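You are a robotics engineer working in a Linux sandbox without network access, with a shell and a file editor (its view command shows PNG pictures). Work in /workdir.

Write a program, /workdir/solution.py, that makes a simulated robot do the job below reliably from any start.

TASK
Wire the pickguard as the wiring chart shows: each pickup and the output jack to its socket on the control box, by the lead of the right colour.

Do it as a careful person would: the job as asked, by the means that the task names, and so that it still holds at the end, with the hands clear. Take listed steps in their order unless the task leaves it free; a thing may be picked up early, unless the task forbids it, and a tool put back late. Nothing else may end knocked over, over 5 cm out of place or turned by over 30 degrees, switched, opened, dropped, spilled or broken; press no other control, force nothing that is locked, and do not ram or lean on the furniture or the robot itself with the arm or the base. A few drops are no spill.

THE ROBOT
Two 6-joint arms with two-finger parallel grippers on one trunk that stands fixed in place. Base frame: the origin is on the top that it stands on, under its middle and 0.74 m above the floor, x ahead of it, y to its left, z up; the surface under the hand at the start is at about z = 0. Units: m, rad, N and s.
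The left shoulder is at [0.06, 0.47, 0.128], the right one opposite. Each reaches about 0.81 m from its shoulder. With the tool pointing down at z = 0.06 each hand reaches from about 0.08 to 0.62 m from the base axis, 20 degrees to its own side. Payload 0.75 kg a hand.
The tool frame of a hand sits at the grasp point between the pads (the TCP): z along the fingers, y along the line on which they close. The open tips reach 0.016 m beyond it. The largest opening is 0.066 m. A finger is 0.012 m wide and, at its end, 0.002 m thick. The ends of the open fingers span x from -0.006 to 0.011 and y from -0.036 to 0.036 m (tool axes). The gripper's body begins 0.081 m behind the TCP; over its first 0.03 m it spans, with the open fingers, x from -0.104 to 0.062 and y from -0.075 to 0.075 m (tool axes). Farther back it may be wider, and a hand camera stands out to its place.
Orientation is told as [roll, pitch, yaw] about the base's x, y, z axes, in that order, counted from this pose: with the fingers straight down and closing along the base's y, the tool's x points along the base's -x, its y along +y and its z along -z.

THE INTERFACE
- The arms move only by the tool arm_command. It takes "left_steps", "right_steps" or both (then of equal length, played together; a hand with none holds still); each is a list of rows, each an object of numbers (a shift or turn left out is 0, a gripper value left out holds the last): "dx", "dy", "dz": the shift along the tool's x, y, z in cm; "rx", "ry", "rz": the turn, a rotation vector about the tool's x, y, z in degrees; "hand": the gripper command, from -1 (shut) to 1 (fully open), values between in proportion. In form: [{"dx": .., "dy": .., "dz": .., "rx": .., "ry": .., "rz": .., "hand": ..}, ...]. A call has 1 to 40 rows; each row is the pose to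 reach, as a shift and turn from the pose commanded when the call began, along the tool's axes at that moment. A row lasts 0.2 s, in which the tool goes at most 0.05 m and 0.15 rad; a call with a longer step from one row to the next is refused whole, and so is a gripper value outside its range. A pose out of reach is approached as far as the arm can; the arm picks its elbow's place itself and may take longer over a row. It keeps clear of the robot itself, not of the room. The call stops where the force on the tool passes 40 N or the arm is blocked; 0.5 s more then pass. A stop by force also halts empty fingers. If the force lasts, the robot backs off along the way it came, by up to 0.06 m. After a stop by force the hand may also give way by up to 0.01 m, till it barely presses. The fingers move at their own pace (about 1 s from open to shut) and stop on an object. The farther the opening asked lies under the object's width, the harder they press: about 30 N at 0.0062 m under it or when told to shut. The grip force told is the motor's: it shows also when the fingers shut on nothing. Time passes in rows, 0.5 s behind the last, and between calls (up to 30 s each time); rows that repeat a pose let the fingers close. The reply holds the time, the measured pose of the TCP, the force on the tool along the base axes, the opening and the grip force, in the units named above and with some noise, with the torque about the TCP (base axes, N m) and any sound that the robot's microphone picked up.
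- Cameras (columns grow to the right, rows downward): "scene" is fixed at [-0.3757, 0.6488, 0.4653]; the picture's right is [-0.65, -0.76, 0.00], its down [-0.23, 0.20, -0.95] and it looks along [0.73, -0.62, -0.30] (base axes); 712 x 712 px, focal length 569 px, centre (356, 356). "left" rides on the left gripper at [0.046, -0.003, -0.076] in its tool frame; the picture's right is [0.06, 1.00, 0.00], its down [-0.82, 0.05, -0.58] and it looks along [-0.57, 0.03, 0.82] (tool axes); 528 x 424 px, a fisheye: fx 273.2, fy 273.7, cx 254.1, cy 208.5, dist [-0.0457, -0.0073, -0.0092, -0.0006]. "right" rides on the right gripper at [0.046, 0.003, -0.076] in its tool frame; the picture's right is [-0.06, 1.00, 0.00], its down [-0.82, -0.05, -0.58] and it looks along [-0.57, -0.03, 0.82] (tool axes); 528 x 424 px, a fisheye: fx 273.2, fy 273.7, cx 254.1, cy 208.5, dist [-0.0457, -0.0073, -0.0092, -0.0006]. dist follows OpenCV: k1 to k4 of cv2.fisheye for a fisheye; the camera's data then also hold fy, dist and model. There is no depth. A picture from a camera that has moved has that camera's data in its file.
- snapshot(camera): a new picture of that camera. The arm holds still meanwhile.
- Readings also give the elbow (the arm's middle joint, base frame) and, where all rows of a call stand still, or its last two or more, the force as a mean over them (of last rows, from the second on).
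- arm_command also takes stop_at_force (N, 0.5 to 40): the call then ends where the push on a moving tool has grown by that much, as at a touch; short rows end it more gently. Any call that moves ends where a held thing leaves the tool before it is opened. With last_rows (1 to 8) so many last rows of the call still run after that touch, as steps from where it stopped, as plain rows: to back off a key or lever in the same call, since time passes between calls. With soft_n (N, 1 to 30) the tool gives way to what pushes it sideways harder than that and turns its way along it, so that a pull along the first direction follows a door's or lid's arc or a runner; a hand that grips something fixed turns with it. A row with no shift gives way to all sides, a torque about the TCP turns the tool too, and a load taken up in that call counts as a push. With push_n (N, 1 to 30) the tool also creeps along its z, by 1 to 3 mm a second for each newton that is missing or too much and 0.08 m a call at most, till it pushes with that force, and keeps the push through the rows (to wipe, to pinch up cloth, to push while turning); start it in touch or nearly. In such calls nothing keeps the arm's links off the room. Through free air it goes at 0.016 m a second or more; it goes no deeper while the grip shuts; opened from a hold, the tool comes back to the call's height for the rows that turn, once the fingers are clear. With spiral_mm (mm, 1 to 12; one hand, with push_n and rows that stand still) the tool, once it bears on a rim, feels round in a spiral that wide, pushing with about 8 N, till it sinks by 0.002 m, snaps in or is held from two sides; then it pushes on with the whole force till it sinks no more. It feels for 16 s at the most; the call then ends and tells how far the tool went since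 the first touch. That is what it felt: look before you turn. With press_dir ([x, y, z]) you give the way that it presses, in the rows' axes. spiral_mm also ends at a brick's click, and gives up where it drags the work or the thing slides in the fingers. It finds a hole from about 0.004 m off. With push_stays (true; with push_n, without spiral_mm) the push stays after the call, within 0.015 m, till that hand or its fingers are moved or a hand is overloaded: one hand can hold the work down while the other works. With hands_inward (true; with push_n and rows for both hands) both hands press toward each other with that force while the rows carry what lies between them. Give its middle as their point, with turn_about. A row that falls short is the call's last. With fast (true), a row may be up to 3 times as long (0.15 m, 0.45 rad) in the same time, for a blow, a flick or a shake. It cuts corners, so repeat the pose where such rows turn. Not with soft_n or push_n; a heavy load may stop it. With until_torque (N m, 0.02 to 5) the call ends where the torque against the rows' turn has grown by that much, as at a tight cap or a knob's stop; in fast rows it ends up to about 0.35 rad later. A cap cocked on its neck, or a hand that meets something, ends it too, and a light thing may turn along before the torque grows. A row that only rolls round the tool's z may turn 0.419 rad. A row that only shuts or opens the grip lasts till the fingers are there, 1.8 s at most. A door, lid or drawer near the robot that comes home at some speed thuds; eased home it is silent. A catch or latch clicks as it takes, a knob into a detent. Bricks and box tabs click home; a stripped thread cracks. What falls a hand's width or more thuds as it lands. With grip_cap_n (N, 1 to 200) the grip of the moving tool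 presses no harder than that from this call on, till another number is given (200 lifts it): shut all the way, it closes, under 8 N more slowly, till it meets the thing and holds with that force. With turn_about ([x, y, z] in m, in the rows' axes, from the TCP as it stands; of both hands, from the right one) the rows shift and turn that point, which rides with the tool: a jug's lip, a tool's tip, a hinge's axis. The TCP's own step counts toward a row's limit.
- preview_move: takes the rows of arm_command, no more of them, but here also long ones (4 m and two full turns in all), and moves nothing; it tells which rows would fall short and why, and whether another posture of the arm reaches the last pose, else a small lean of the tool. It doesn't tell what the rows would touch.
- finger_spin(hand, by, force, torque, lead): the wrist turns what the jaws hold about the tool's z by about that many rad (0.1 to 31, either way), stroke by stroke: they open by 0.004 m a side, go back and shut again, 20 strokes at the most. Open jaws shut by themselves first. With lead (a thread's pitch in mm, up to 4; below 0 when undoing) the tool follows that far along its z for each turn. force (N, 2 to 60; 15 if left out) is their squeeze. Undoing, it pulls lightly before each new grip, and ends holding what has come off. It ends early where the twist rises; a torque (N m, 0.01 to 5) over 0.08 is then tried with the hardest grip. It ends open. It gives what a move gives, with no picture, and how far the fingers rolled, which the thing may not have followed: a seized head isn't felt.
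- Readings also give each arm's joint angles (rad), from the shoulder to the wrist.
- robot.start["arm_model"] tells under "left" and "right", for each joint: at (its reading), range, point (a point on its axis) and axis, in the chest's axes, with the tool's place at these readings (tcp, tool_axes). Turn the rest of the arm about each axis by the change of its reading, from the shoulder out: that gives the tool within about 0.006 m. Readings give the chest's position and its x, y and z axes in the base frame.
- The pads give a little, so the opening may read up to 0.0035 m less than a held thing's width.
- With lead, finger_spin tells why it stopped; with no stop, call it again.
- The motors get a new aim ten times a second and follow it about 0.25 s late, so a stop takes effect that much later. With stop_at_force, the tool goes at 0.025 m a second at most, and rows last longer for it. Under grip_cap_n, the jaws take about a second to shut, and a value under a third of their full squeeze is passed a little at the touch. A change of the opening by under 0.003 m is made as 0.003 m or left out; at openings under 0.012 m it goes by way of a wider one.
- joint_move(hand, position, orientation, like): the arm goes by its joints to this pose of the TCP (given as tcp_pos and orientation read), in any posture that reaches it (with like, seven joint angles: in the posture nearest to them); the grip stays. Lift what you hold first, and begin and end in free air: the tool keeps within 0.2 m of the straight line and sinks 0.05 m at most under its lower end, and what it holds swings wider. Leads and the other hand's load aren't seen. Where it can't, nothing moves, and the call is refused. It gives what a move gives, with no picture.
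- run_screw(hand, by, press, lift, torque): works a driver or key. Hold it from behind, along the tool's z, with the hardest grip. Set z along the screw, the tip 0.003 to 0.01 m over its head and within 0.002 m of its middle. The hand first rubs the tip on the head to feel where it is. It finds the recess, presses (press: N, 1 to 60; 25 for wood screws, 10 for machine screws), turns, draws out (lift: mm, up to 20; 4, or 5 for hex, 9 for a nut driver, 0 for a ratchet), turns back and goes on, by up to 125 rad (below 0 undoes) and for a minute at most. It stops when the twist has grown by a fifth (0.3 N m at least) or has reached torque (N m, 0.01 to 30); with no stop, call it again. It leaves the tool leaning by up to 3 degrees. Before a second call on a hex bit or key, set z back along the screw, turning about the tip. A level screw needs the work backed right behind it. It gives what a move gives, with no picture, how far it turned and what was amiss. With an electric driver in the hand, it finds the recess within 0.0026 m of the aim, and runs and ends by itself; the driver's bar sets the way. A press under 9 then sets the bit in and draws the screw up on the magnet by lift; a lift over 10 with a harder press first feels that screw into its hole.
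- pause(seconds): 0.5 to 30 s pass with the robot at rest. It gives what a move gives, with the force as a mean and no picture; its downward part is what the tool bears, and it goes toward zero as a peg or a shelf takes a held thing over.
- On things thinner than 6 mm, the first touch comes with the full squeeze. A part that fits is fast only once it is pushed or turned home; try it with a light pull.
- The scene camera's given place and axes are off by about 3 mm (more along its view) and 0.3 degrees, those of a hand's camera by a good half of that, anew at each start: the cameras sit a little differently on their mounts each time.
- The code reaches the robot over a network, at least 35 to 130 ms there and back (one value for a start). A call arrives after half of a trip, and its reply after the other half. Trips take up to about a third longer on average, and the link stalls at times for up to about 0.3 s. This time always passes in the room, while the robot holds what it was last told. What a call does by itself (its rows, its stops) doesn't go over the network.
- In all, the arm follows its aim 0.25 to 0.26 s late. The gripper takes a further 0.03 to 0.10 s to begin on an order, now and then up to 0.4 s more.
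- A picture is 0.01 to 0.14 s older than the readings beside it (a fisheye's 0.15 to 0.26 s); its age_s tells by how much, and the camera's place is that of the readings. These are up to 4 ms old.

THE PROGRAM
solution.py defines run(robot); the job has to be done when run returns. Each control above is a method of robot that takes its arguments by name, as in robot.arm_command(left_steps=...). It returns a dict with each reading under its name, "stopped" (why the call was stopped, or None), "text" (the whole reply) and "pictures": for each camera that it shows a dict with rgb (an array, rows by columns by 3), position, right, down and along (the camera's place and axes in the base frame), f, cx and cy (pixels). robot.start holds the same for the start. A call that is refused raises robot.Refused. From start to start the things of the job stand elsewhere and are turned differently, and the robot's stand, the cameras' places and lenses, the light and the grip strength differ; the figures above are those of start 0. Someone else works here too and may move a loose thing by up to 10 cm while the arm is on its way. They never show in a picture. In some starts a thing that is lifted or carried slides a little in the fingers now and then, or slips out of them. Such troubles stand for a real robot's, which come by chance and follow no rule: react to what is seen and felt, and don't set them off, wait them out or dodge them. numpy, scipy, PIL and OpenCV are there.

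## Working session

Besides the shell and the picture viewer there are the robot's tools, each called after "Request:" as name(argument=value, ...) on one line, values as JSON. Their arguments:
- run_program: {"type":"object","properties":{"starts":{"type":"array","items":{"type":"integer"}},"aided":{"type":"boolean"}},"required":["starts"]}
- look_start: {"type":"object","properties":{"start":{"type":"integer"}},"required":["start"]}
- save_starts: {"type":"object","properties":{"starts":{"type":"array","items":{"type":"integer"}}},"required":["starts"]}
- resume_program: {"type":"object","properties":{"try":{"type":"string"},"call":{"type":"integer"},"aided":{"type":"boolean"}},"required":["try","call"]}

Start 0 reads:
time: 0.0
left_tcp_pos: [0.3965, 0.4706, 0.2648]
left_orientation: [-0.002, 0.014, -0.002]
left_force: [0.7, 0.7, 0.4]
left_ft_torque: [0.0, -0.03, 0.0]
left_gripper_width: 0.066
left_finger_force: 0.2
left_joint angles: [-0.002, -0.061, 0.0, 1.52, 0.002, 1.696, -0.005]
left_elbow: [0.1011, 0.4699, 0.4311]
right_tcp_pos: [0.3109, -0.3152, 0.27]
right_orientation: [-0.005, 0.012, 0.003]
right_force: [-0.4, -0.8, -0.3]
right_ft_torque: [-0.04, 0.0, 0.03]
right_gripper_width: 0.066
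right_finger_force: 0.0
right_joint angles: [0.552, -0.197, 0.0, 1.648, 0.003, 1.705, 0.548]
right_elbow: [0.06, -0.47, 0.434]
chest position: [0.0002, -0.0002, 0.1281]
chest axes: [[1.0, 0.0, 0.0], [0.0, 1.0, 0.0], [0.0, 0.0, 1.0]]
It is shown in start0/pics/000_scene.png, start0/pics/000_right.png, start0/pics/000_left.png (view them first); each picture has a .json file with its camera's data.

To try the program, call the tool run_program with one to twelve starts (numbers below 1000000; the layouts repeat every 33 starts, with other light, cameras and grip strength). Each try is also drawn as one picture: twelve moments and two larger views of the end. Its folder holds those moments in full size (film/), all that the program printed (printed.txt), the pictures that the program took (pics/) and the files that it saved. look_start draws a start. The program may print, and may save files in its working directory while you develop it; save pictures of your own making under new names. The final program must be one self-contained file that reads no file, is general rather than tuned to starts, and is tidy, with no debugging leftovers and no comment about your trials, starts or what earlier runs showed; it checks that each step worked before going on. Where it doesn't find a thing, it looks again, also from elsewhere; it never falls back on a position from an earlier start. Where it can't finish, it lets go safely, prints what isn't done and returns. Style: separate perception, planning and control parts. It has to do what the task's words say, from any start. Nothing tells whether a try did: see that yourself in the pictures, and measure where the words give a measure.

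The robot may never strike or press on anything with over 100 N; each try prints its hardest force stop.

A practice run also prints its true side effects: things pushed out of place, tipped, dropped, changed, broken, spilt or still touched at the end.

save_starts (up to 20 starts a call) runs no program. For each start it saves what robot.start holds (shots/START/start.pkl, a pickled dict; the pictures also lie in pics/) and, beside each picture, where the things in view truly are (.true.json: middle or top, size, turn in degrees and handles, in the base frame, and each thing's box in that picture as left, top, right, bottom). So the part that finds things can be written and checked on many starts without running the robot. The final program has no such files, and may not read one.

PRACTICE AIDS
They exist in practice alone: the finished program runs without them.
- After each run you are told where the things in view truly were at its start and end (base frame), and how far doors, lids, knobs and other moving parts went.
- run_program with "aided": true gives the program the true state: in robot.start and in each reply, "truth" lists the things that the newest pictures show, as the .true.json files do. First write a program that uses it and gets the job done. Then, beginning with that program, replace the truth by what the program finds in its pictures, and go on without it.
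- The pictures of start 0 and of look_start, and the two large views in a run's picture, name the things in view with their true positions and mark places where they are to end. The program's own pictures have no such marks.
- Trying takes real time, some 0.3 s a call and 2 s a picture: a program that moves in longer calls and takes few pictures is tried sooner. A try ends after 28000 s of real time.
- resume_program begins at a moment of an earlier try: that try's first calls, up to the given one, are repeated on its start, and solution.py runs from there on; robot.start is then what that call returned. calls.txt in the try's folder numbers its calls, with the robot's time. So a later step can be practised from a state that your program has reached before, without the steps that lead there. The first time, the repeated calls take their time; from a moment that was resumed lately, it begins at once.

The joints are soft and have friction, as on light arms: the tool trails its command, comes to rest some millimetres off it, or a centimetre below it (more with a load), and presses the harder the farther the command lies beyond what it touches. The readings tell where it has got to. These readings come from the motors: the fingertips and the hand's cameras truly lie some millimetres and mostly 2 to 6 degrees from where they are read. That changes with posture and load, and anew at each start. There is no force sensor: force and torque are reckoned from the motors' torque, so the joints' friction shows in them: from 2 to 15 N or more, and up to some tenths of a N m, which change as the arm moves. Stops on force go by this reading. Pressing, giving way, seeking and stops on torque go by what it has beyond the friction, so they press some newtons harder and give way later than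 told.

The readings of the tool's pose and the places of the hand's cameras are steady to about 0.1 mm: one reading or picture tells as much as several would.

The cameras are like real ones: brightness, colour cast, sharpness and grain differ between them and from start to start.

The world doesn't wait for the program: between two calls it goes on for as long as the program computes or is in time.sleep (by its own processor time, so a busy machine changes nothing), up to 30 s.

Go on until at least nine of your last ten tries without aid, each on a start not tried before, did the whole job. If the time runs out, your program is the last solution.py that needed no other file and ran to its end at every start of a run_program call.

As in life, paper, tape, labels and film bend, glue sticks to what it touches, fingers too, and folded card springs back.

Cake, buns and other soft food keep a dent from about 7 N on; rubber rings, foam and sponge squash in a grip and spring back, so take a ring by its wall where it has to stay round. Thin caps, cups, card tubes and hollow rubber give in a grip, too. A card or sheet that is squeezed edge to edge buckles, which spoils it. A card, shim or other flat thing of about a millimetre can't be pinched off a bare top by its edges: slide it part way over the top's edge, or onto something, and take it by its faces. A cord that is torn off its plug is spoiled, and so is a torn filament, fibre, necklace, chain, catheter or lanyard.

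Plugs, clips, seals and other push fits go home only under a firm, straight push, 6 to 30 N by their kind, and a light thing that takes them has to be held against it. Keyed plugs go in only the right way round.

```bash
cd /workdir; ls -laR . | head -50; for f in start0/pics/*.json; do echo $f; cat $f; echo; done; nproc; free -g; python3 -V
```

```text
.:
total 16
drwxr-xr-x  4 agent agent 4096 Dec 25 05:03 .
drwxr-xr-x 22 root  root  4096 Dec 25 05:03 ..
drwxr-xr-x  2 agent agent 4096 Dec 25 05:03 pics
drwxr-xr-x  3 agent agent 4096 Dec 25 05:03 start0

./pics:
total 8
drwxr-xr-x 2 agent agent 4096 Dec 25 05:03 .
drwxr-xr-x 4 agent agent 4096 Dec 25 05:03 ..

./start0:
total 12
drwxr-xr-x 3 agent agent 4096 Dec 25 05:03 .
drwxr-xr-x 4 agent agent 4096 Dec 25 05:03 ..
drwxr-xr-x 2 agent agent 4096 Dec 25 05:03 pics

./start0/pics:
total 1352
drwxr-xr-x 2 agent agent   4096 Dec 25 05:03 .
drwxr-xr-x 3 agent agent   4096 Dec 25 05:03 ..
-rw-r--r-- 1 agent agent    276 Jan  1  1970 000_left.json
-rw-r--r-- 1 agent agent 368293 Jan  1  1970 000_left.png
-rw-r--r-- 1 agent agent    280 Jan  1  1970 000_right.json
-rw-r--r-- 1 agent agent 323954 Jan  1  1970 000_right.png
-rw-r--r-- 1 agent agent    199 Jan  1  1970 000_scene.json
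-rw-r--r-- 1 agent agent 664924 Jan  1  1970 000_scene.png
start0/pics/000_left.json
{"position": [0.3516, 0.4681, 0.3413], "right": [-0.0574, 0.9984, 0.0002], "down": [0.8244, 0.0472, 0.564], "along": [0.5631, 0.0326, -0.8258], "f": 273.2, "cx": 254.1, "cy": 208.5, "fy": 273.7, "dist": [-0.0457, -0.0073, -0.0092, -0.0006], "model": "fisheye", "age_s": 0.178}
start0/pics/000_right.json
{"position": [0.2653, -0.3126, 0.3472], "right": [0.0579, 0.9983, -0.0047], "down": [0.8236, -0.0452, 0.5655], "along": [0.5643, -0.0365, -0.8247], "f": 273.2, "cx": 254.1, "cy": 208.5, "fy": 273.7, "dist": [-0.0457, -0.0073, -0.0092, -0.0006], "model": "fisheye", "age_s": 0.184}
start0/pics/000_scene.json
{"position": [-0.3757, 0.6488, 0.4653], "right": [-0.6482, -0.7614, 0.0], "down": [-0.2298, 0.1957, -0.9534], "along": [0.7259, -0.618, -0.3018], "f": 569.0, "cx": 356.0, "cy": 356.0, "age_s": 0.023}
2
               total        used        free      shared  buff/cache   available
Mem:               3           0           3           0           0           3
Swap:              0           0           0
Python 3.13.15
```

View /workdir/start0/pics/000_scene.png

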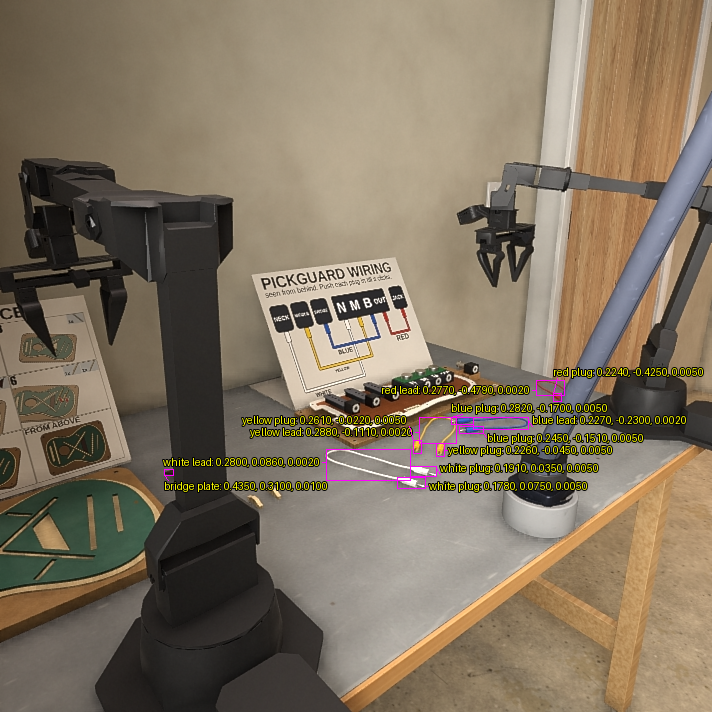

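View /workdir/start0/pics/000_right.png

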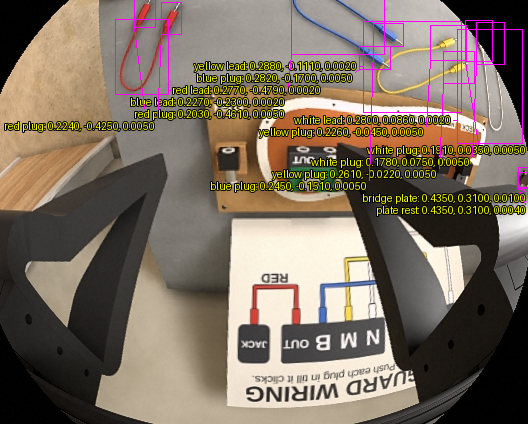

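View /workdir/start0/pics/000_left.png

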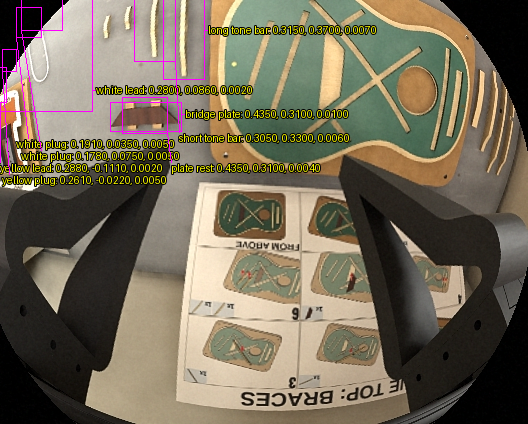

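Request:
save_starts(starts=[0,1,2,3,4,5,6,7,8,9,10,11])

```text
shots/0: start.pkl, pics/000_scene.true.json, pics/000_right.true.json, pics/000_left.true.json
shots/1: start.pkl, pics/000_scene.true.json, pics/000_right.true.json, pics/000_left.true.json
shots/2: start.pkl, pics/000_scene.true.json, pics/000_right.true.json, pics/000_left.true.json
shots/3: start.pkl, pics/000_scene.true.json, pics/000_right.true.json, pics/000_left.true.json
shots/4: start.pkl, pics/000_scene.true.json, pics/000_right.true.json, pics/000_left.true.json
shots/5: start.pkl, pics/000_scene.true.json, pics/000_right.true.json, pics/000_left.true.json
shots/6: start.pkl, pics/000_scene.true.json, pics/000_right.true.json, pics/000_left.true.json
shots/7: start.pkl, pics/000_scene.true.json, pics/000_right.true.json, pics/000_left.true.json
shots/8: start.pkl, pics/000_scene.true.json, pics/000_right.true.json, pics/000_left.true.json
shots/9: start.pkl, pics/000_scene.true.json, pics/000_right.true.json, pics/000_left.true.json
shots/10: start.pkl, pics/000_scene.true.json, pics/000_right.true.json, pics/000_left.true.json
shots/11: start.pkl, pics/000_scene.true.json, pics/000_right.true.json, pics/000_left.true.json
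```

Request:
look_start(start=1)

```text
time: 0.0
left_tcp_pos: [0.3954, 0.4707, 0.2032]
left_orientation: [-0.002, 0.014, 0.0]
left_force: [-0.3, 0.6, -0.7]
left_ft_torque: [0.0, 0.0, -0.01]
left_gripper_width: 0.066
left_finger_force: 0.0
left_joint angles: [-0.003, -0.066, 0.0, 1.731, 0.002, 1.491, -0.003]
left_elbow: [0.1, 0.4699, 0.431]
right_tcp_pos: [0.2932, -0.2985, 0.3173]
right_orientation: [-0.009, 0.01, 0.002]
right_force: [-0.1, 0.3, -0.9]
right_ft_torque: [0.03, -0.01, 0.01]
right_gripper_width: 0.066
right_finger_force: 0.1
right_joint angles: [0.635, -0.183, 0.0, 1.473, 0.0, 1.866, 0.632]
right_elbow: [0.0631, -0.4679, 0.434]
chest position: [-0.0001, -0.0, 0.1279]
chest axes: [[1.0, 0.0004, 0.0], [-0.0004, 1.0, 0.0], [0.0, 0.0, 1.0]]
pictures: runs/002_start1/pics/000_scene.png, runs/002_start1/pics/000_right.png, runs/002_start1/pics/000_left.png
```

```bash
cd /workdir; cat shots/0/pics/000_scene.true.json; echo; cat shots/0/pics/000_right.true.json; echo; python3 -c "
import pickle
d=pickle.load(open('shots/0/start.pkl','rb'))
for k,v in d.items():
    if k=='pictures':
        for c,p in v.items():
            print(c,{a:(b if a!='rgb' else b.shape) for a,b in p.items()})
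    else: print(k,repr(v))
"; pip list 2>/dev/null
```

```text
{"time_s": 0.0, "things": [{"name": "white lead", "centre": [0.28, 0.086, 0.002], "corners": [[0.199, 0.082, 0.005], [0.211, 0.041, 0.005], [0.345, 0.092, 0.002], [0.339, 0.12, 0.002]], "top_z": 0.005, "box": [326, 449, 410, 480]}, {"name": "white plug", "centre": [0.191, 0.035, 0.005], "size": [0.01, 0.01, 0.047], "yaw": 108.0, "tilt": 90, "foot_top_z": [0.0, 0.01], "box": [410, 466, 436, 476]}, {"name": "white plug", "centre": [0.178, 0.075, 0.005], "size": [0.01, 0.01, 0.047], "yaw": 107.0, "tilt": 90, "foot_top_z": [0.0, 0.01], "box": [397, 477, 425, 488]}, {"name": "yellow lead", "centre": [0.288, -0.111, 0.002], "corners": [[0.238, -0.063, 0.005], [0.303, -0.165, 0.002], [0.328, -0.148, 0.002], [0.273, -0.04, 0.005]], "top_z": 0.005, "box": [419, 417, 456, 443]}, {"name": "yellow plug", "centre": [0.226, -0.045, 0.005], "size": [0.01, 0.01, 0.047], "yaw": 33.0, "tilt": 90, "foot_top_z": [0.0, 0.01], "box": [436, 443, 444, 456]}, {"name": "yellow plug", "centre": [0.261, -0.022, 0.005], "size": [0.01, 0.01, 0.047], "yaw": 33.0, "tilt": 90, "foot_top_z": [0.0, 0.01], "box": [413, 440, 421, 453]}, {"name": "blue lead", "centre": [0.227, -0.23, 0.002], "corners": [[0.193, -0.261, 0.002], [0.219, -0.274, 0.002], [0.272, -0.19, 0.005], [0.235, -0.17, 0.005]], "top_z": 0.005, "box": [473, 417, 528, 429]}, {"name": "blue plug", "centre": [0.245, -0.151, 0.005], "size": [0.01, 0.01, 0.047], "yaw": -27.0, "tilt": 90, "foot_top_z": [0.0, 0.01], "box": [459, 426, 483, 433]}, {"name": "blue plug", "centre": [0.282, -0.17, 0.005], "size": [0.01, 0.01, 0.047], "yaw": -27.0, "tilt": 90, "foot_top_z": [0.0, 0.01], "box": [451, 417, 473, 424]}, {"name": "red lead", "centre": [0.277, -0.479, 0.002], "corners": [[0.222, -0.472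, 0.005], [0.302, -0.508, 0.002], [0.315, -0.482, 0.002], [0.242, -0.435, 0.005]], "top_z": 0.005, "box": [536, 380, 564, 395]}, {"name": "red plug", "centre": [0.203, -0.461, 0.005], "size": [0.01, 0.01, 0.047], "yaw": 60.0, "tilt": 90, "foot_top_z": [0.0, 0.01]}, {"name": "red plug", "centre": [0.224, -0.425, 0.005], "size": [0.01, 0.01, 0.047], "yaw": 60.0, "tilt": 90, "foot_top_z": [0.0, 0.01], "box": [553, 393, 561, 401]}, {"name": "long tone bar", "centre": [0.315, 0.37, 0.007], "size": [0.14, 0.006, 0.013], "yaw": 0.0, "tilt": 0, "foot_top_z": [0.0, 0.013]}, {"name": "bridge plate", "centre": [0.435, 0.31, 0.01], "size": [0.024, 0.108, 0.004], "yaw": 0.0, "tilt": 0, "foot_top_z": [0.008, 0.013], "box": [164, 469, 173, 475]}, {"name": "plate rest", "centre": [0.435, 0.31, 0.004], "size": [0.054, 0.04, 0.008], "yaw": -90.0, "tilt": 0, "foot_top_z": [0.0, 0.008]}, {"name": "short tone bar", "centre": [0.305, 0.33, 0.006], "size": [0.1, 0.006, 0.012], "yaw": 0.0, "tilt": 0, "foot_top_z": [0.0, 0.012]}]}
{"time_s": 0.0, "things": [{"name": "white lead", "centre": [0.28, 0.086, 0.002], "corners": [[0.199, 0.082, 0.005], [0.211, 0.041, 0.005], [0.345, 0.092, 0.002], [0.339, 0.12, 0.002]], "top_z": 0.005, "box": [457, 29, 522, 143]}, {"name": "white plug", "centre": [0.191, 0.035, 0.005], "size": [0.01, 0.01, 0.047], "yaw": 108.0, "tilt": 90, "foot_top_z": [0.0, 0.01], "box": [465, 20, 492, 61]}, {"name": "white plug", "centre": [0.178, 0.075, 0.005], "size": [0.01, 0.01, 0.047], "yaw": 107.0, "tilt": 90, "foot_top_z": [0.0, 0.01], "box": [476, 22, 504, 64]}, {"name": "yellow lead", "centre": [0.288, -0.111, 0.002], "corners": [[0.238, -0.063, 0.005], [0.303, -0.165, 0.002], [0.328, -0.148, 0.002], [0.273, -0.04, 0.005]], "top_z": 0.005, "box": [363, 21, 461, 112]}, {"name":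 "yellow plug", "centre": [0.226, -0.045, 0.005], "size": [0.01, 0.01, 0.047], "yaw": 33.0, "tilt": 90, "foot_top_z": [0.0, 0.01], "box": [430, 25, 466, 60]}, {"name": "yellow plug", "centre": [0.261, -0.022, 0.005], "size": [0.01, 0.01, 0.047], "yaw": 33.0, "tilt": 90, "foot_top_z": [0.0, 0.01], "box": [443, 51, 474, 83]}, {"name": "blue lead", "centre": [0.227, -0.23, 0.002], "corners": [[0.193, -0.261, 0.002], [0.219, -0.274, 0.002], [0.272, -0.19, 0.005], [0.235, -0.17, 0.005]], "top_z": 0.005, "box": [291, -15, 384, 54]}, {"name": "blue plug", "centre": [0.245, -0.151, 0.005], "size": [0.01, 0.01, 0.047], "yaw": -27.0, "tilt": 90, "foot_top_z": [0.0, 0.01], "box": [373, 23, 403, 46]}, {"name": "blue plug", "centre": [0.282, -0.17, 0.005], "size": [0.01, 0.01, 0.047], "yaw": -27.0, "tilt": 90, "foot_top_z": [0.0, 0.01], "box": [359, 46, 390, 69]}, {"name": "red lead", "centre": [0.277, -0.479, 0.002], "corners": [[0.222, -0.472, 0.005], [0.302, -0.508, 0.002], [0.315, -0.482, 0.002], [0.242, -0.435, 0.005]], "top_z": 0.005, "box": [115, 19, 168, 94]}, {"name": "red plug", "centre": [0.203, -0.461, 0.005], "size": [0.01, 0.01, 0.047], "yaw": 60.0, "tilt": 90, "foot_top_z": [0.0, 0.01], "box": [134, -5, 155, 27]}, {"name": "red plug", "centre": [0.224, -0.425, 0.005], "size": [0.01, 0.01, 0.047], "yaw": 60.0, "tilt": 90, "foot_top_z": [0.0, 0.01], "box": [161, 2, 181, 34]}, {"name": "long tone bar", "centre": [0.315, 0.37, 0.007], "size": [0.14, 0.006, 0.013], "yaw": 0.0, "tilt": 0, "foot_top_z": [0.0, 0.013]}, {"name": "bridge plate", "centre": [0.435, 0.31, 0.01], "size": [0.024, 0.108, 0.004], "yaw": 0.0, "tilt": 0, "foot_top_z": [0.008, 0.013], "box": [517, 172, 533, 187]}, {"name": "plate rest", "centre": [0.435, 0.31, 0.004], "size": [0.054, 0.04, 0.008], "yaw":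 -90.0, "tilt": 0, "foot_top_z": [0.0, 0.008], "box": [518, 167, 533, 188]}, {"name": "short tone bar", "centre": [0.305, 0.33, 0.006], "size": [0.1, 0.006, 0.012], "yaw": 0.0, "tilt": 0, "foot_top_z": [0.0, 0.012]}]}
stopped None
text 'time: 0.0\nleft_tcp_pos: [0.3965, 0.4706, 0.2648]\nleft_orientation: [-0.002, 0.014, -0.002]\nleft_force: [0.7, 0.7, 0.4]\nleft_ft_torque: [0.0, -0.03, 0.0]\nleft_gripper_width: 0.066\nleft_finger_force: 0.2\nleft_joint angles: [-0.002, -0.061, 0.0, 1.52, 0.002, 1.696, -0.005]\nleft_elbow: [0.1011, 0.4699, 0.4311]\nright_tcp_pos: [0.3109, -0.3152, 0.27]\nright_orientation: [-0.005, 0.012, 0.003]\nright_force: [-0.4, -0.8, -0.3]\nright_ft_torque: [-0.04, 0.0, 0.03]\nright_gripper_width: 0.066\nright_finger_force: 0.0\nright_joint angles: [0.552, -0.197, 0.0, 1.648, 0.003, 1.705, 0.548]\nright_elbow: [0.06, -0.47, 0.434]\nchest position: [0.0002, -0.0002, 0.1281]\nchest axes: [[1.0, 0.0, 0.0], [0.0, 1.0, 0.0], [0.0, 0.0, 1.0]]'
time 0.0
left_tcp_pos [0.3965, 0.4706, 0.2648]
left_orientation [-0.002, 0.014, -0.002]
left_force [0.7, 0.7, 0.4]
left_ft_torque [0.0, -0.03, 0.0]
left_gripper_width 0.066
left_finger_force 0.2
left_joint angles [-0.002, -0.061, 0.0, 1.52, 0.002, 1.696, -0.005]
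left_elbow [0.1011, 0.4699, 0.4311]
right_tcp_pos [0.3109, -0.3152, 0.27]
right_orientation [-0.005, 0.012, 0.003]
right_force [-0.4, -0.8, -0.3]
right_ft_torque [-0.04, 0.0, 0.03]
right_gripper_width 0.066
right_finger_force 0.0
right_joint angles [0.552, -0.197, 0.0, 1.648, 0.003, 1.705, 0.548]
right_elbow [0.06, -0.47, 0.434]
chest position [0.0002, -0.0002, 0.1281]
chest axes [[1.0, 0.0, 0.0], [0.0, 1.0, 0.0], [0.0, 0.0, 1.0]]
scene {'position': array([-0.3757,  0.6488,  0.4653]), 'right': array([-0.6482, -0.7614,  0.    ]), 'down': array([-0.2298,  0.1957, -0.9534]), 'along': array([ 0.7259, -0.618 , -0.3018]), 'f': 569.0, 'cx': 356.0, 'cy': 356.0, 'age_s': 0.023, 'rgb': (712, 712, 3)}
right {'position': array([ 0.2653, -0.3126,  0.3472]), 'right': array([ 0.0579,  0.9983, -0.0047]), 'down': array([ 0.8236, -0.0452,  0.5655]), 'along': array([ 0.5643, -0.0365, -0.8247]), 'f': 273.2, 'cx': 254.1, 'cy': 208.5, 'fy': 273.7, 'dist': array([-0.0457, -0.0073, -0.0092, -0.0006]), 'model': 'fisheye', 'age_s': 0.184, 'rgb': (424, 528, 3)}
left {'position': array([0.3516, 0.4681, 0.3413]), 'right': array([-5.740e-02,  9.984e-01,  2.000e-04]), 'down': array([0.8244, 0.0472, 0.564 ]), 'along': array([ 0.5631,  0.0326, -0.8258]), 'f': 273.2, 'cx': 254.1, 'cy': 208.5, 'fy': 273.7, 'dist': array([-0.0457, -0.0073, -0.0092, -0.0006]), 'model': 'fisheye', 'age_s': 0.178, 'rgb': (424, 528, 3)}
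arm_model {'left': {'at': [-0.00244, -0.06109, 0.0, 1.52018, 0.00157, 1.69663, -0.00436], 'range': [[-3.05433, 3.05433], [-1.81514, 1.22173], [0.0, 0.0], [0.03491, 3.10669], [-3.05433, 3.05433], [-1.8326, 2.19911], [-3.05433, 3.05433]], 'point': [[0.06, 0.47, -0.048], [0.06, 0.47, 0.0], [0.06, 0.47, 0.0], [0.1011, 0.4701, 0.3031], [0.2999, 0.4706, 0.3254], [0.3992, 0.4708, 0.3366], [0.3978, 0.4707, 0.2318]], 'axis': [[0.0, 0.0, -1.0], [-0.0025, 1.0, 0.0], [0.0, 0.0, 0.0], [-0.0025, 1.0, 0.0], [-0.9938, -0.0025, -0.1115], [-0.0023, 1.0, -0.0015], [0.0141, 0.0015, 0.9999]], 'slides': [False, False, False, False, False, False, False], 'tcp': [0.3965, 0.4705, 0.1368], 'tool_axes': [[-0.9999, 0.0013, 0.0133], [0.0013, 1.0, -0.0016], [-0.0133, -0.0015, -0.9999]]}, 'right': {'at': [0.55135, -0.19687, 0.0, 1.64724, 0.00279, 1.70431, 0.54803], 'range': [[-3.05433, 3.05433], [-1.81514, 1.22173], [0.0, 0.0], [0.03491, 3.10669], [-3.05433, 3.05433], [-1.8326, 2.19911], [-3.05433, 3.05433]], 'point': [[0.06, -0.47, -0.048], [0.06, -0.47, 0.0], [0.06, -0.47, 0.0], [0.0597, -0.4702, 0.3059], [0.2289, -0.3662, 0.3299], [0.3134, -0.3142, 0.342], [0.3121, -0.3146, 0.2372]], 'axis': [[0.0, 0.0, 1.0], [-0.5238, 0.8519, 0.0], [0.0, 0.0, 0.0], [-0.5238, 0.8519, 0.0], [0.8457, 0.52, 0.1202], [-0.5241, 0.8517, 0.0028], [-0.0126, -0.0045, -0.9999]], 'slides': [False, False, False, False, False, False, False], 'tcp': [0.311, -0.3151, 0.1422], 'tool_axes': [[-0.9999, -0.0028, 0.0118], [-0.0029, 1.0, -0.0045], [-0.0118, -0.0045, -0.9999]]}}
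```

View /workdir/runs/002_start1/pics/000_scene.png

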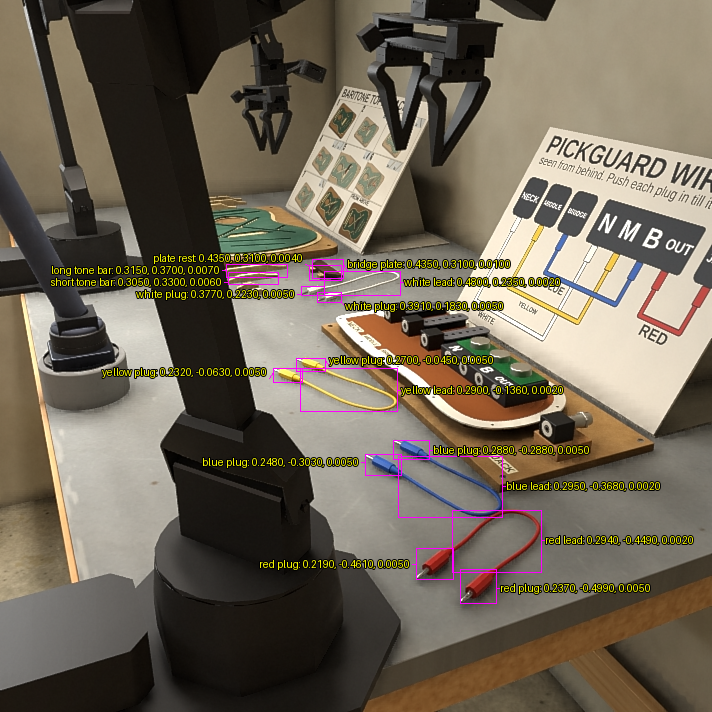

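```bash
cd /workdir; mkdir -p v; cat > mont.py <<'E'
import sys
from PIL import Image
def mont(files,out,cols,scale=1.0):
    ims=[Image.open(f).convert('RGB') if isinstance(f,str) else f for f in files]
    ims=[i.resize((int(i.width*scale),int(i.height*scale)),Image.LANCZOS) for i in ims]
    w=max(i.width for i in ims);h=max(i.height for i in ims)
    rows=(len(ims)+cols-1)//cols
    M=Image.new('RGB',(w*cols,h*rows))
    for k,i in enumerate(ims): M.paste(i,((k%cols)*w,(k//cols)*h))
    M.save(out)
if __name__=='__main__':
    mont(sys.argv[4:],sys.argv[1],int(sys.argv[2]),float(sys.argv[3]))
E
ls shots/0/pics; python3 mont.py v/a.png 3 0.9 shots/{2,3,4,5,6,7}/pics/000_scene.png; python3 mont.py v/b.png 3 1 shots/{0,1,2,3,4,5,6,7,8,9,10,11}/pics/000_right.png
```

```text
000_left.json
000_left.png
000_left.true.json
000_right.json
000_right.png
000_right.true.json
000_scene.json
000_scene.png
000_scene.true.json
```

View /workdir/v/a.png

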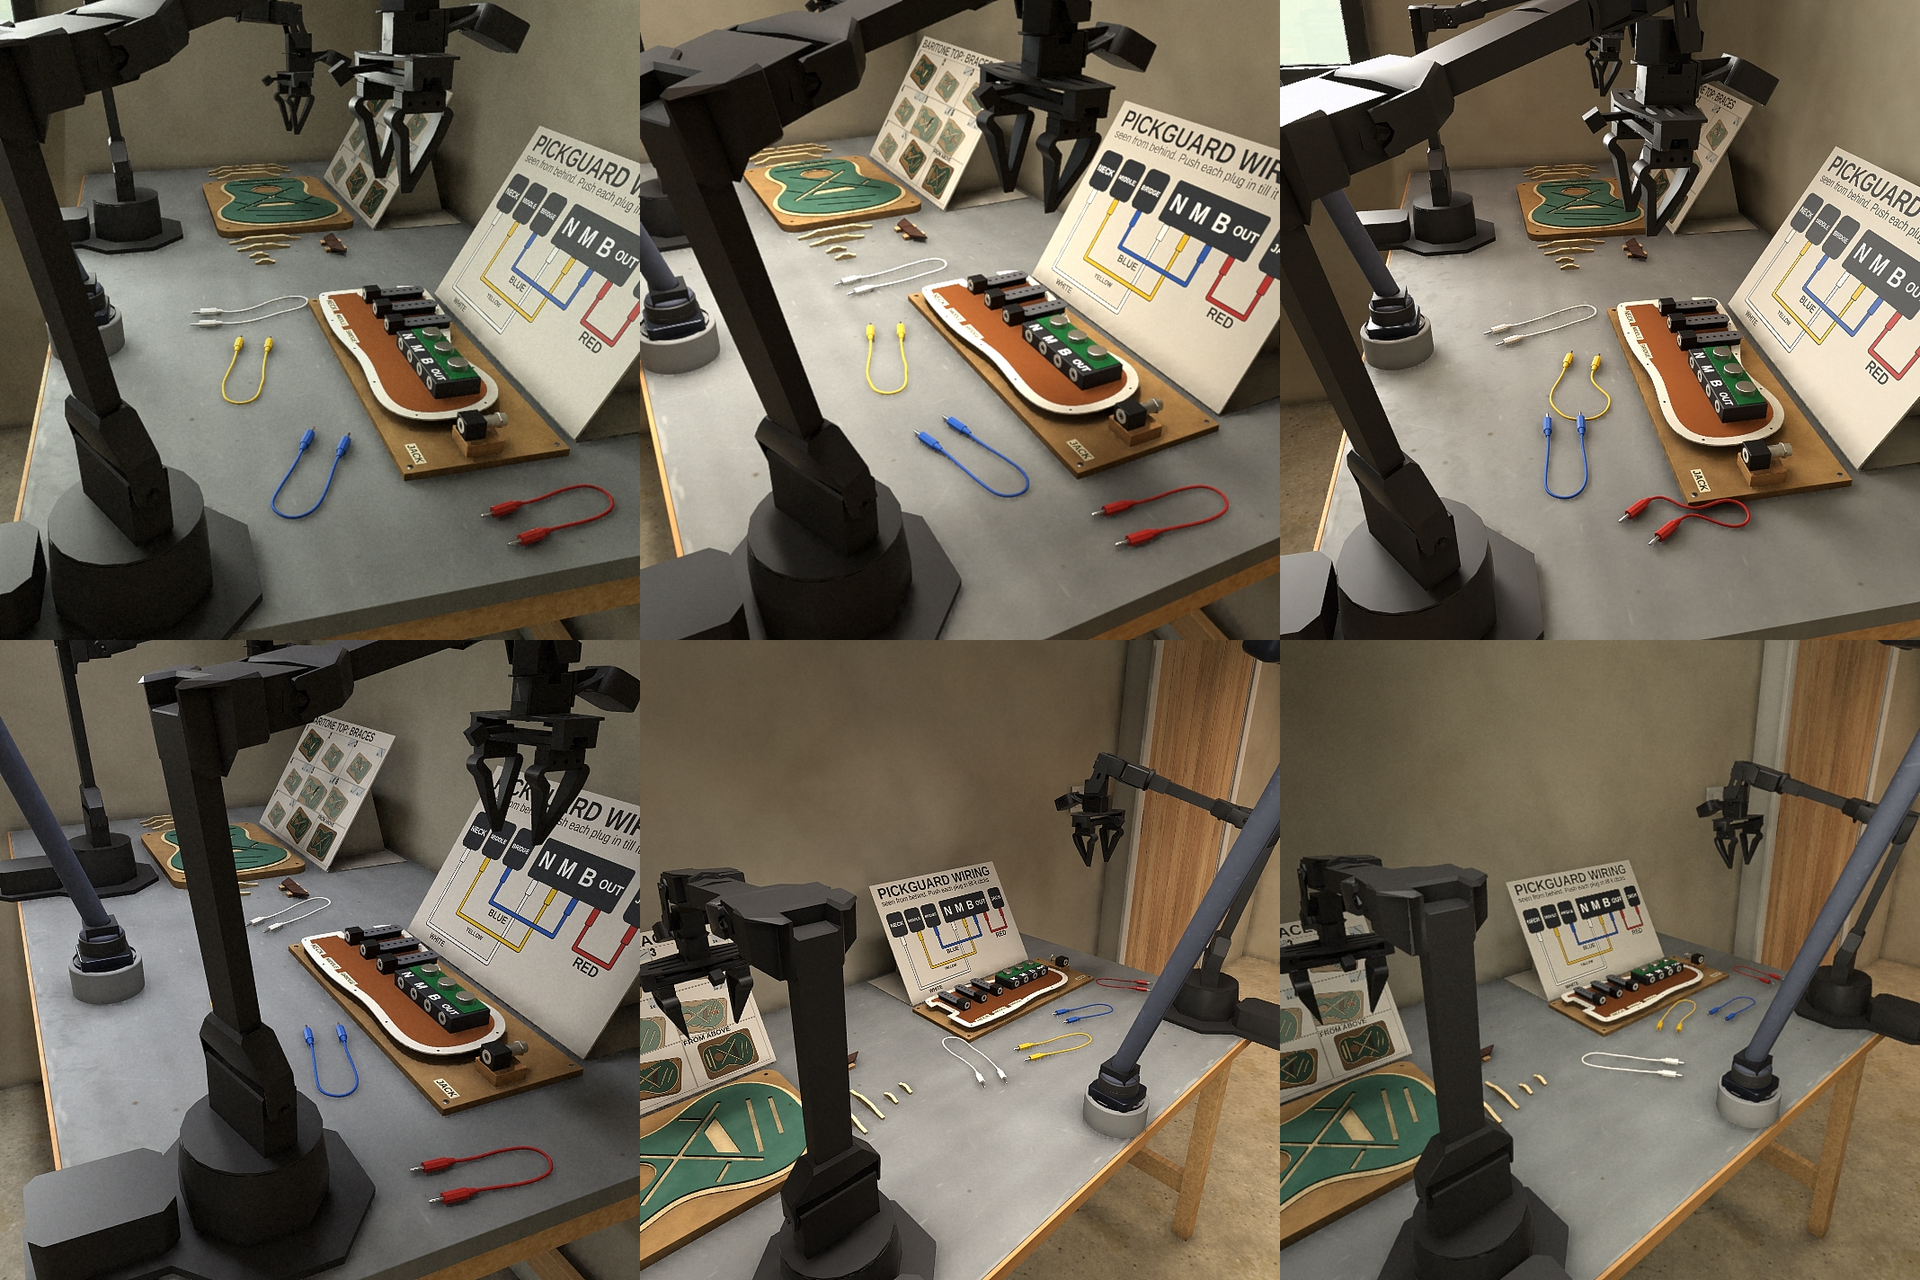

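View /workdir/v/b.png

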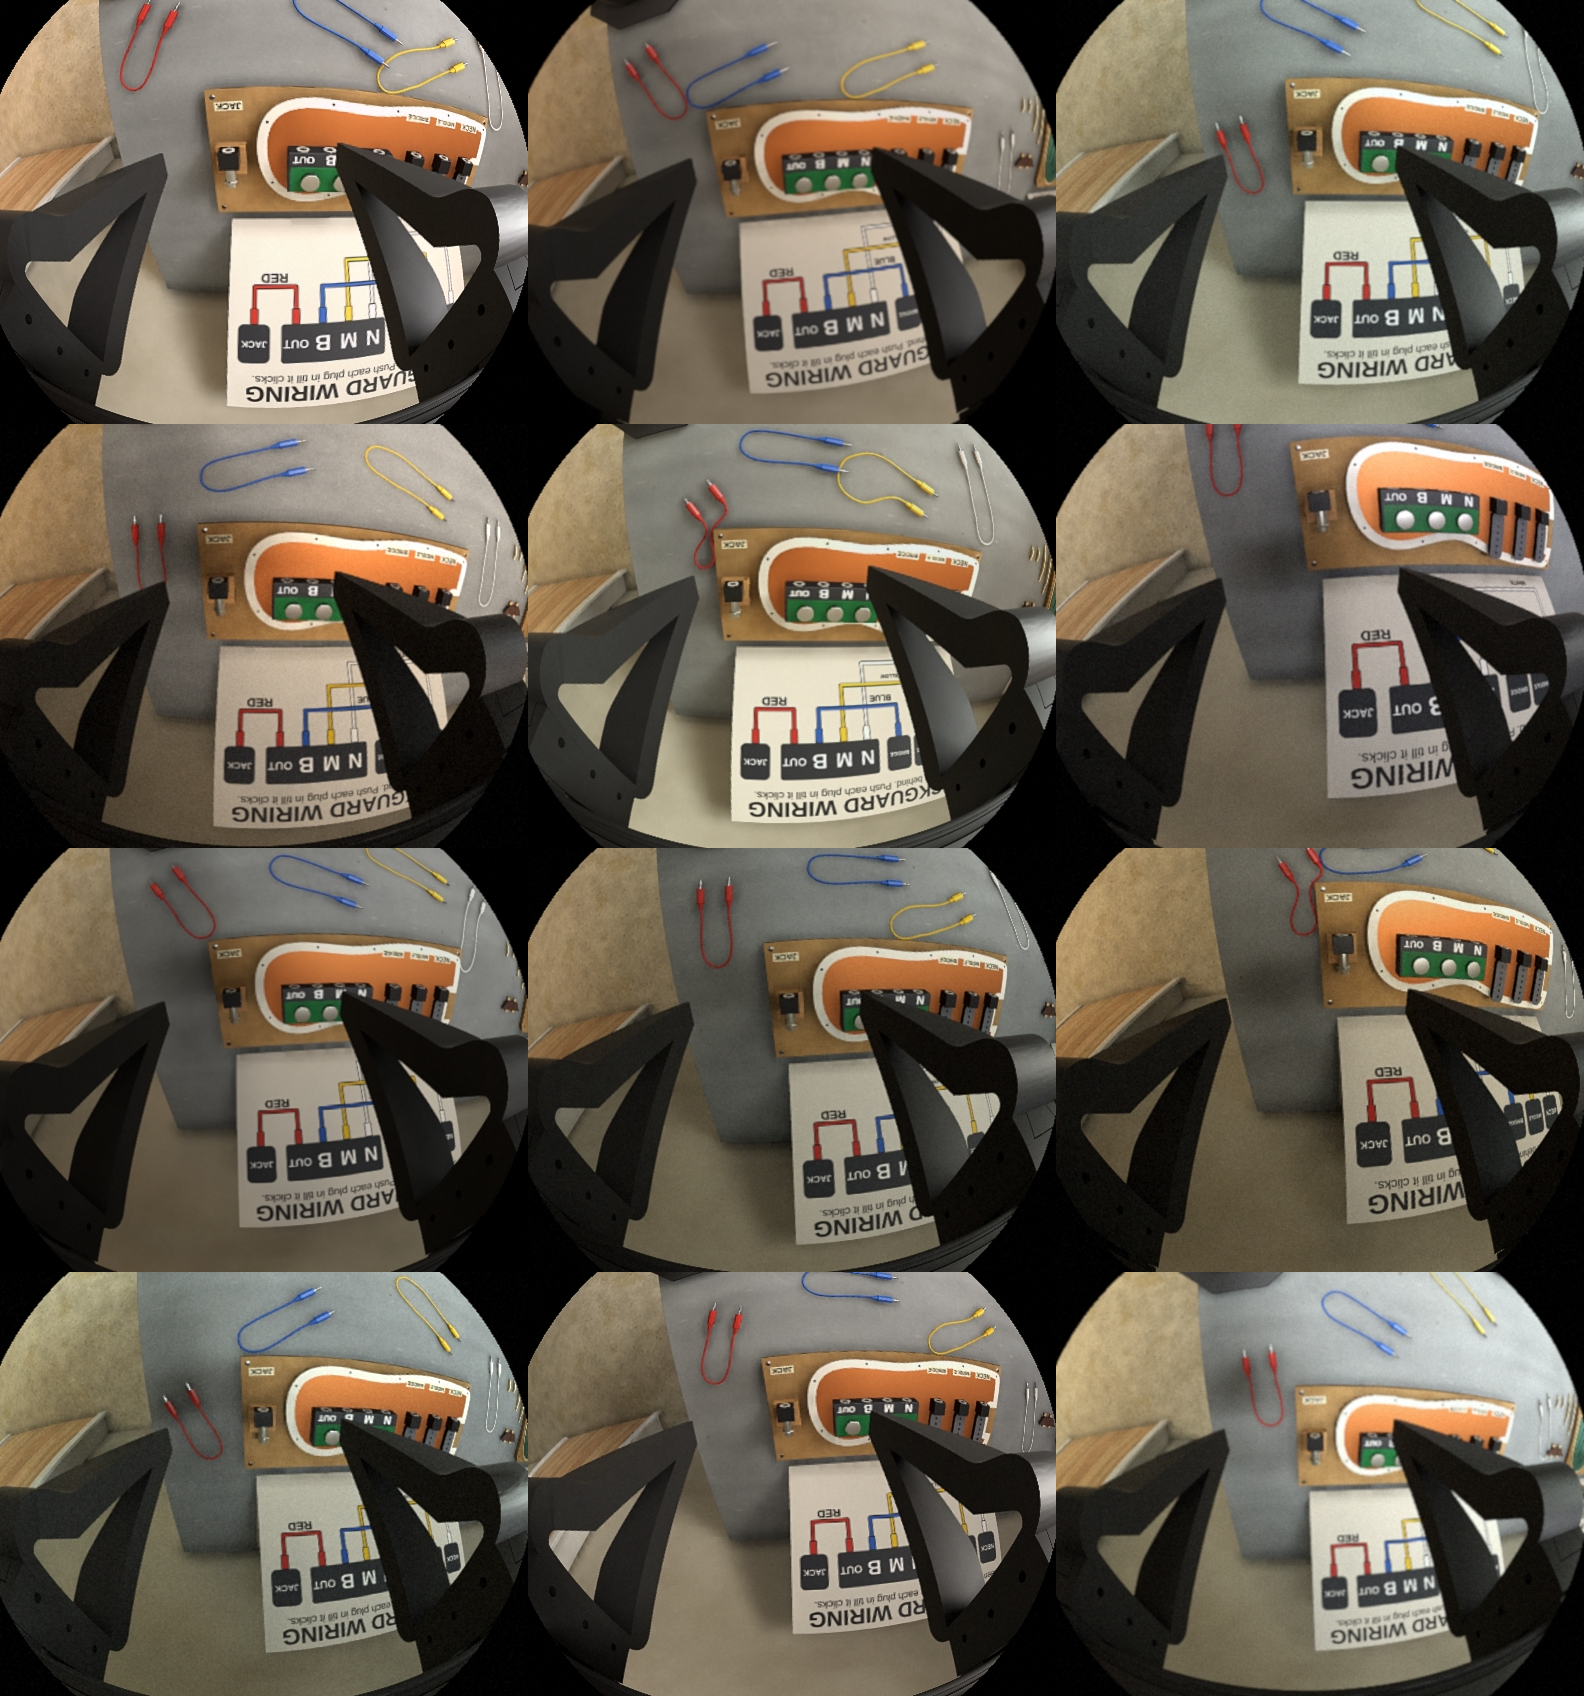

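Request:
save_starts(starts=[12,13,14,15,16,17,18,19,20,21,22,23,24,25,26,27,28,29,30,31])

```text
shots/12: start.pkl, pics/000_scene.true.json, pics/000_right.true.json, pics/000_left.true.json
shots/13: start.pkl, pics/000_scene.true.json, pics/000_right.true.json, pics/000_left.true.json
shots/14: start.pkl, pics/000_scene.true.json, pics/000_right.true.json, pics/000_left.true.json
shots/15: start.pkl, pics/000_scene.true.json, pics/000_right.true.json, pics/000_left.true.json
shots/16: start.pkl, pics/000_scene.true.json, pics/000_right.true.json, pics/000_left.true.json
shots/17: start.pkl, pics/000_scene.true.json, pics/000_right.true.json, pics/000_left.true.json
shots/18: start.pkl, pics/000_scene.true.json, pics/000_right.true.json, pics/000_left.true.json
shots/19: start.pkl, pics/000_scene.true.json, pics/000_right.true.json, pics/000_left.true.json
shots/20: start.pkl, pics/000_scene.true.json, pics/000_right.true.json, pics/000_left.true.json
shots/21: start.pkl, pics/000_scene.true.json, pics/000_right.true.json, pics/000_left.true.json
shots/22: start.pkl, pics/000_scene.true.json, pics/000_right.true.json, pics/000_left.true.json
shots/23: start.pkl, pics/000_scene.true.json, pics/000_right.true.json, pics/000_left.true.json
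shots/24: start.pkl, pics/000_scene.true.json, pics/000_right.true.json, pics/000_left.true.json
shots/25: start.pkl, pics/000_scene.true.json, pics/000_right.true.json, pics/000_left.true.json
shots/26: start.pkl, pics/000_scene.true.json, pics/000_right.true.json, pics/000_left.true.json
shots/27: start.pkl, pics/000_scene.true.json, pics/000_right.true.json, pics/000_left.true.json
shots/28: start.pkl, pics/000_scene.true.json, pics/000_right.true.json, pics/000_left.true.json
shots/29: start.pkl, pics/000_scene.true.json, pics/000_right.true.json, pics/000_left.true.json
shots/30: start.pkl, pics/000_scene.true.json, pics/000_right.true.json, pics/000_left.true.json
shots/31: start.pkl, pics/000_scene.true.json, pics/000_right.true.json, pics/000_left.true.json
```

Request:
save_starts(starts=[32,33,34])

```text
shots/32: start.pkl, pics/000_scene.true.json, pics/000_right.true.json, pics/000_left.true.json
shots/33: start.pkl, pics/000_scene.true.json, pics/000_right.true.json, pics/000_left.true.json
shots/34: start.pkl, pics/000_scene.true.json, pics/000_right.true.json, pics/000_left.true.json
```

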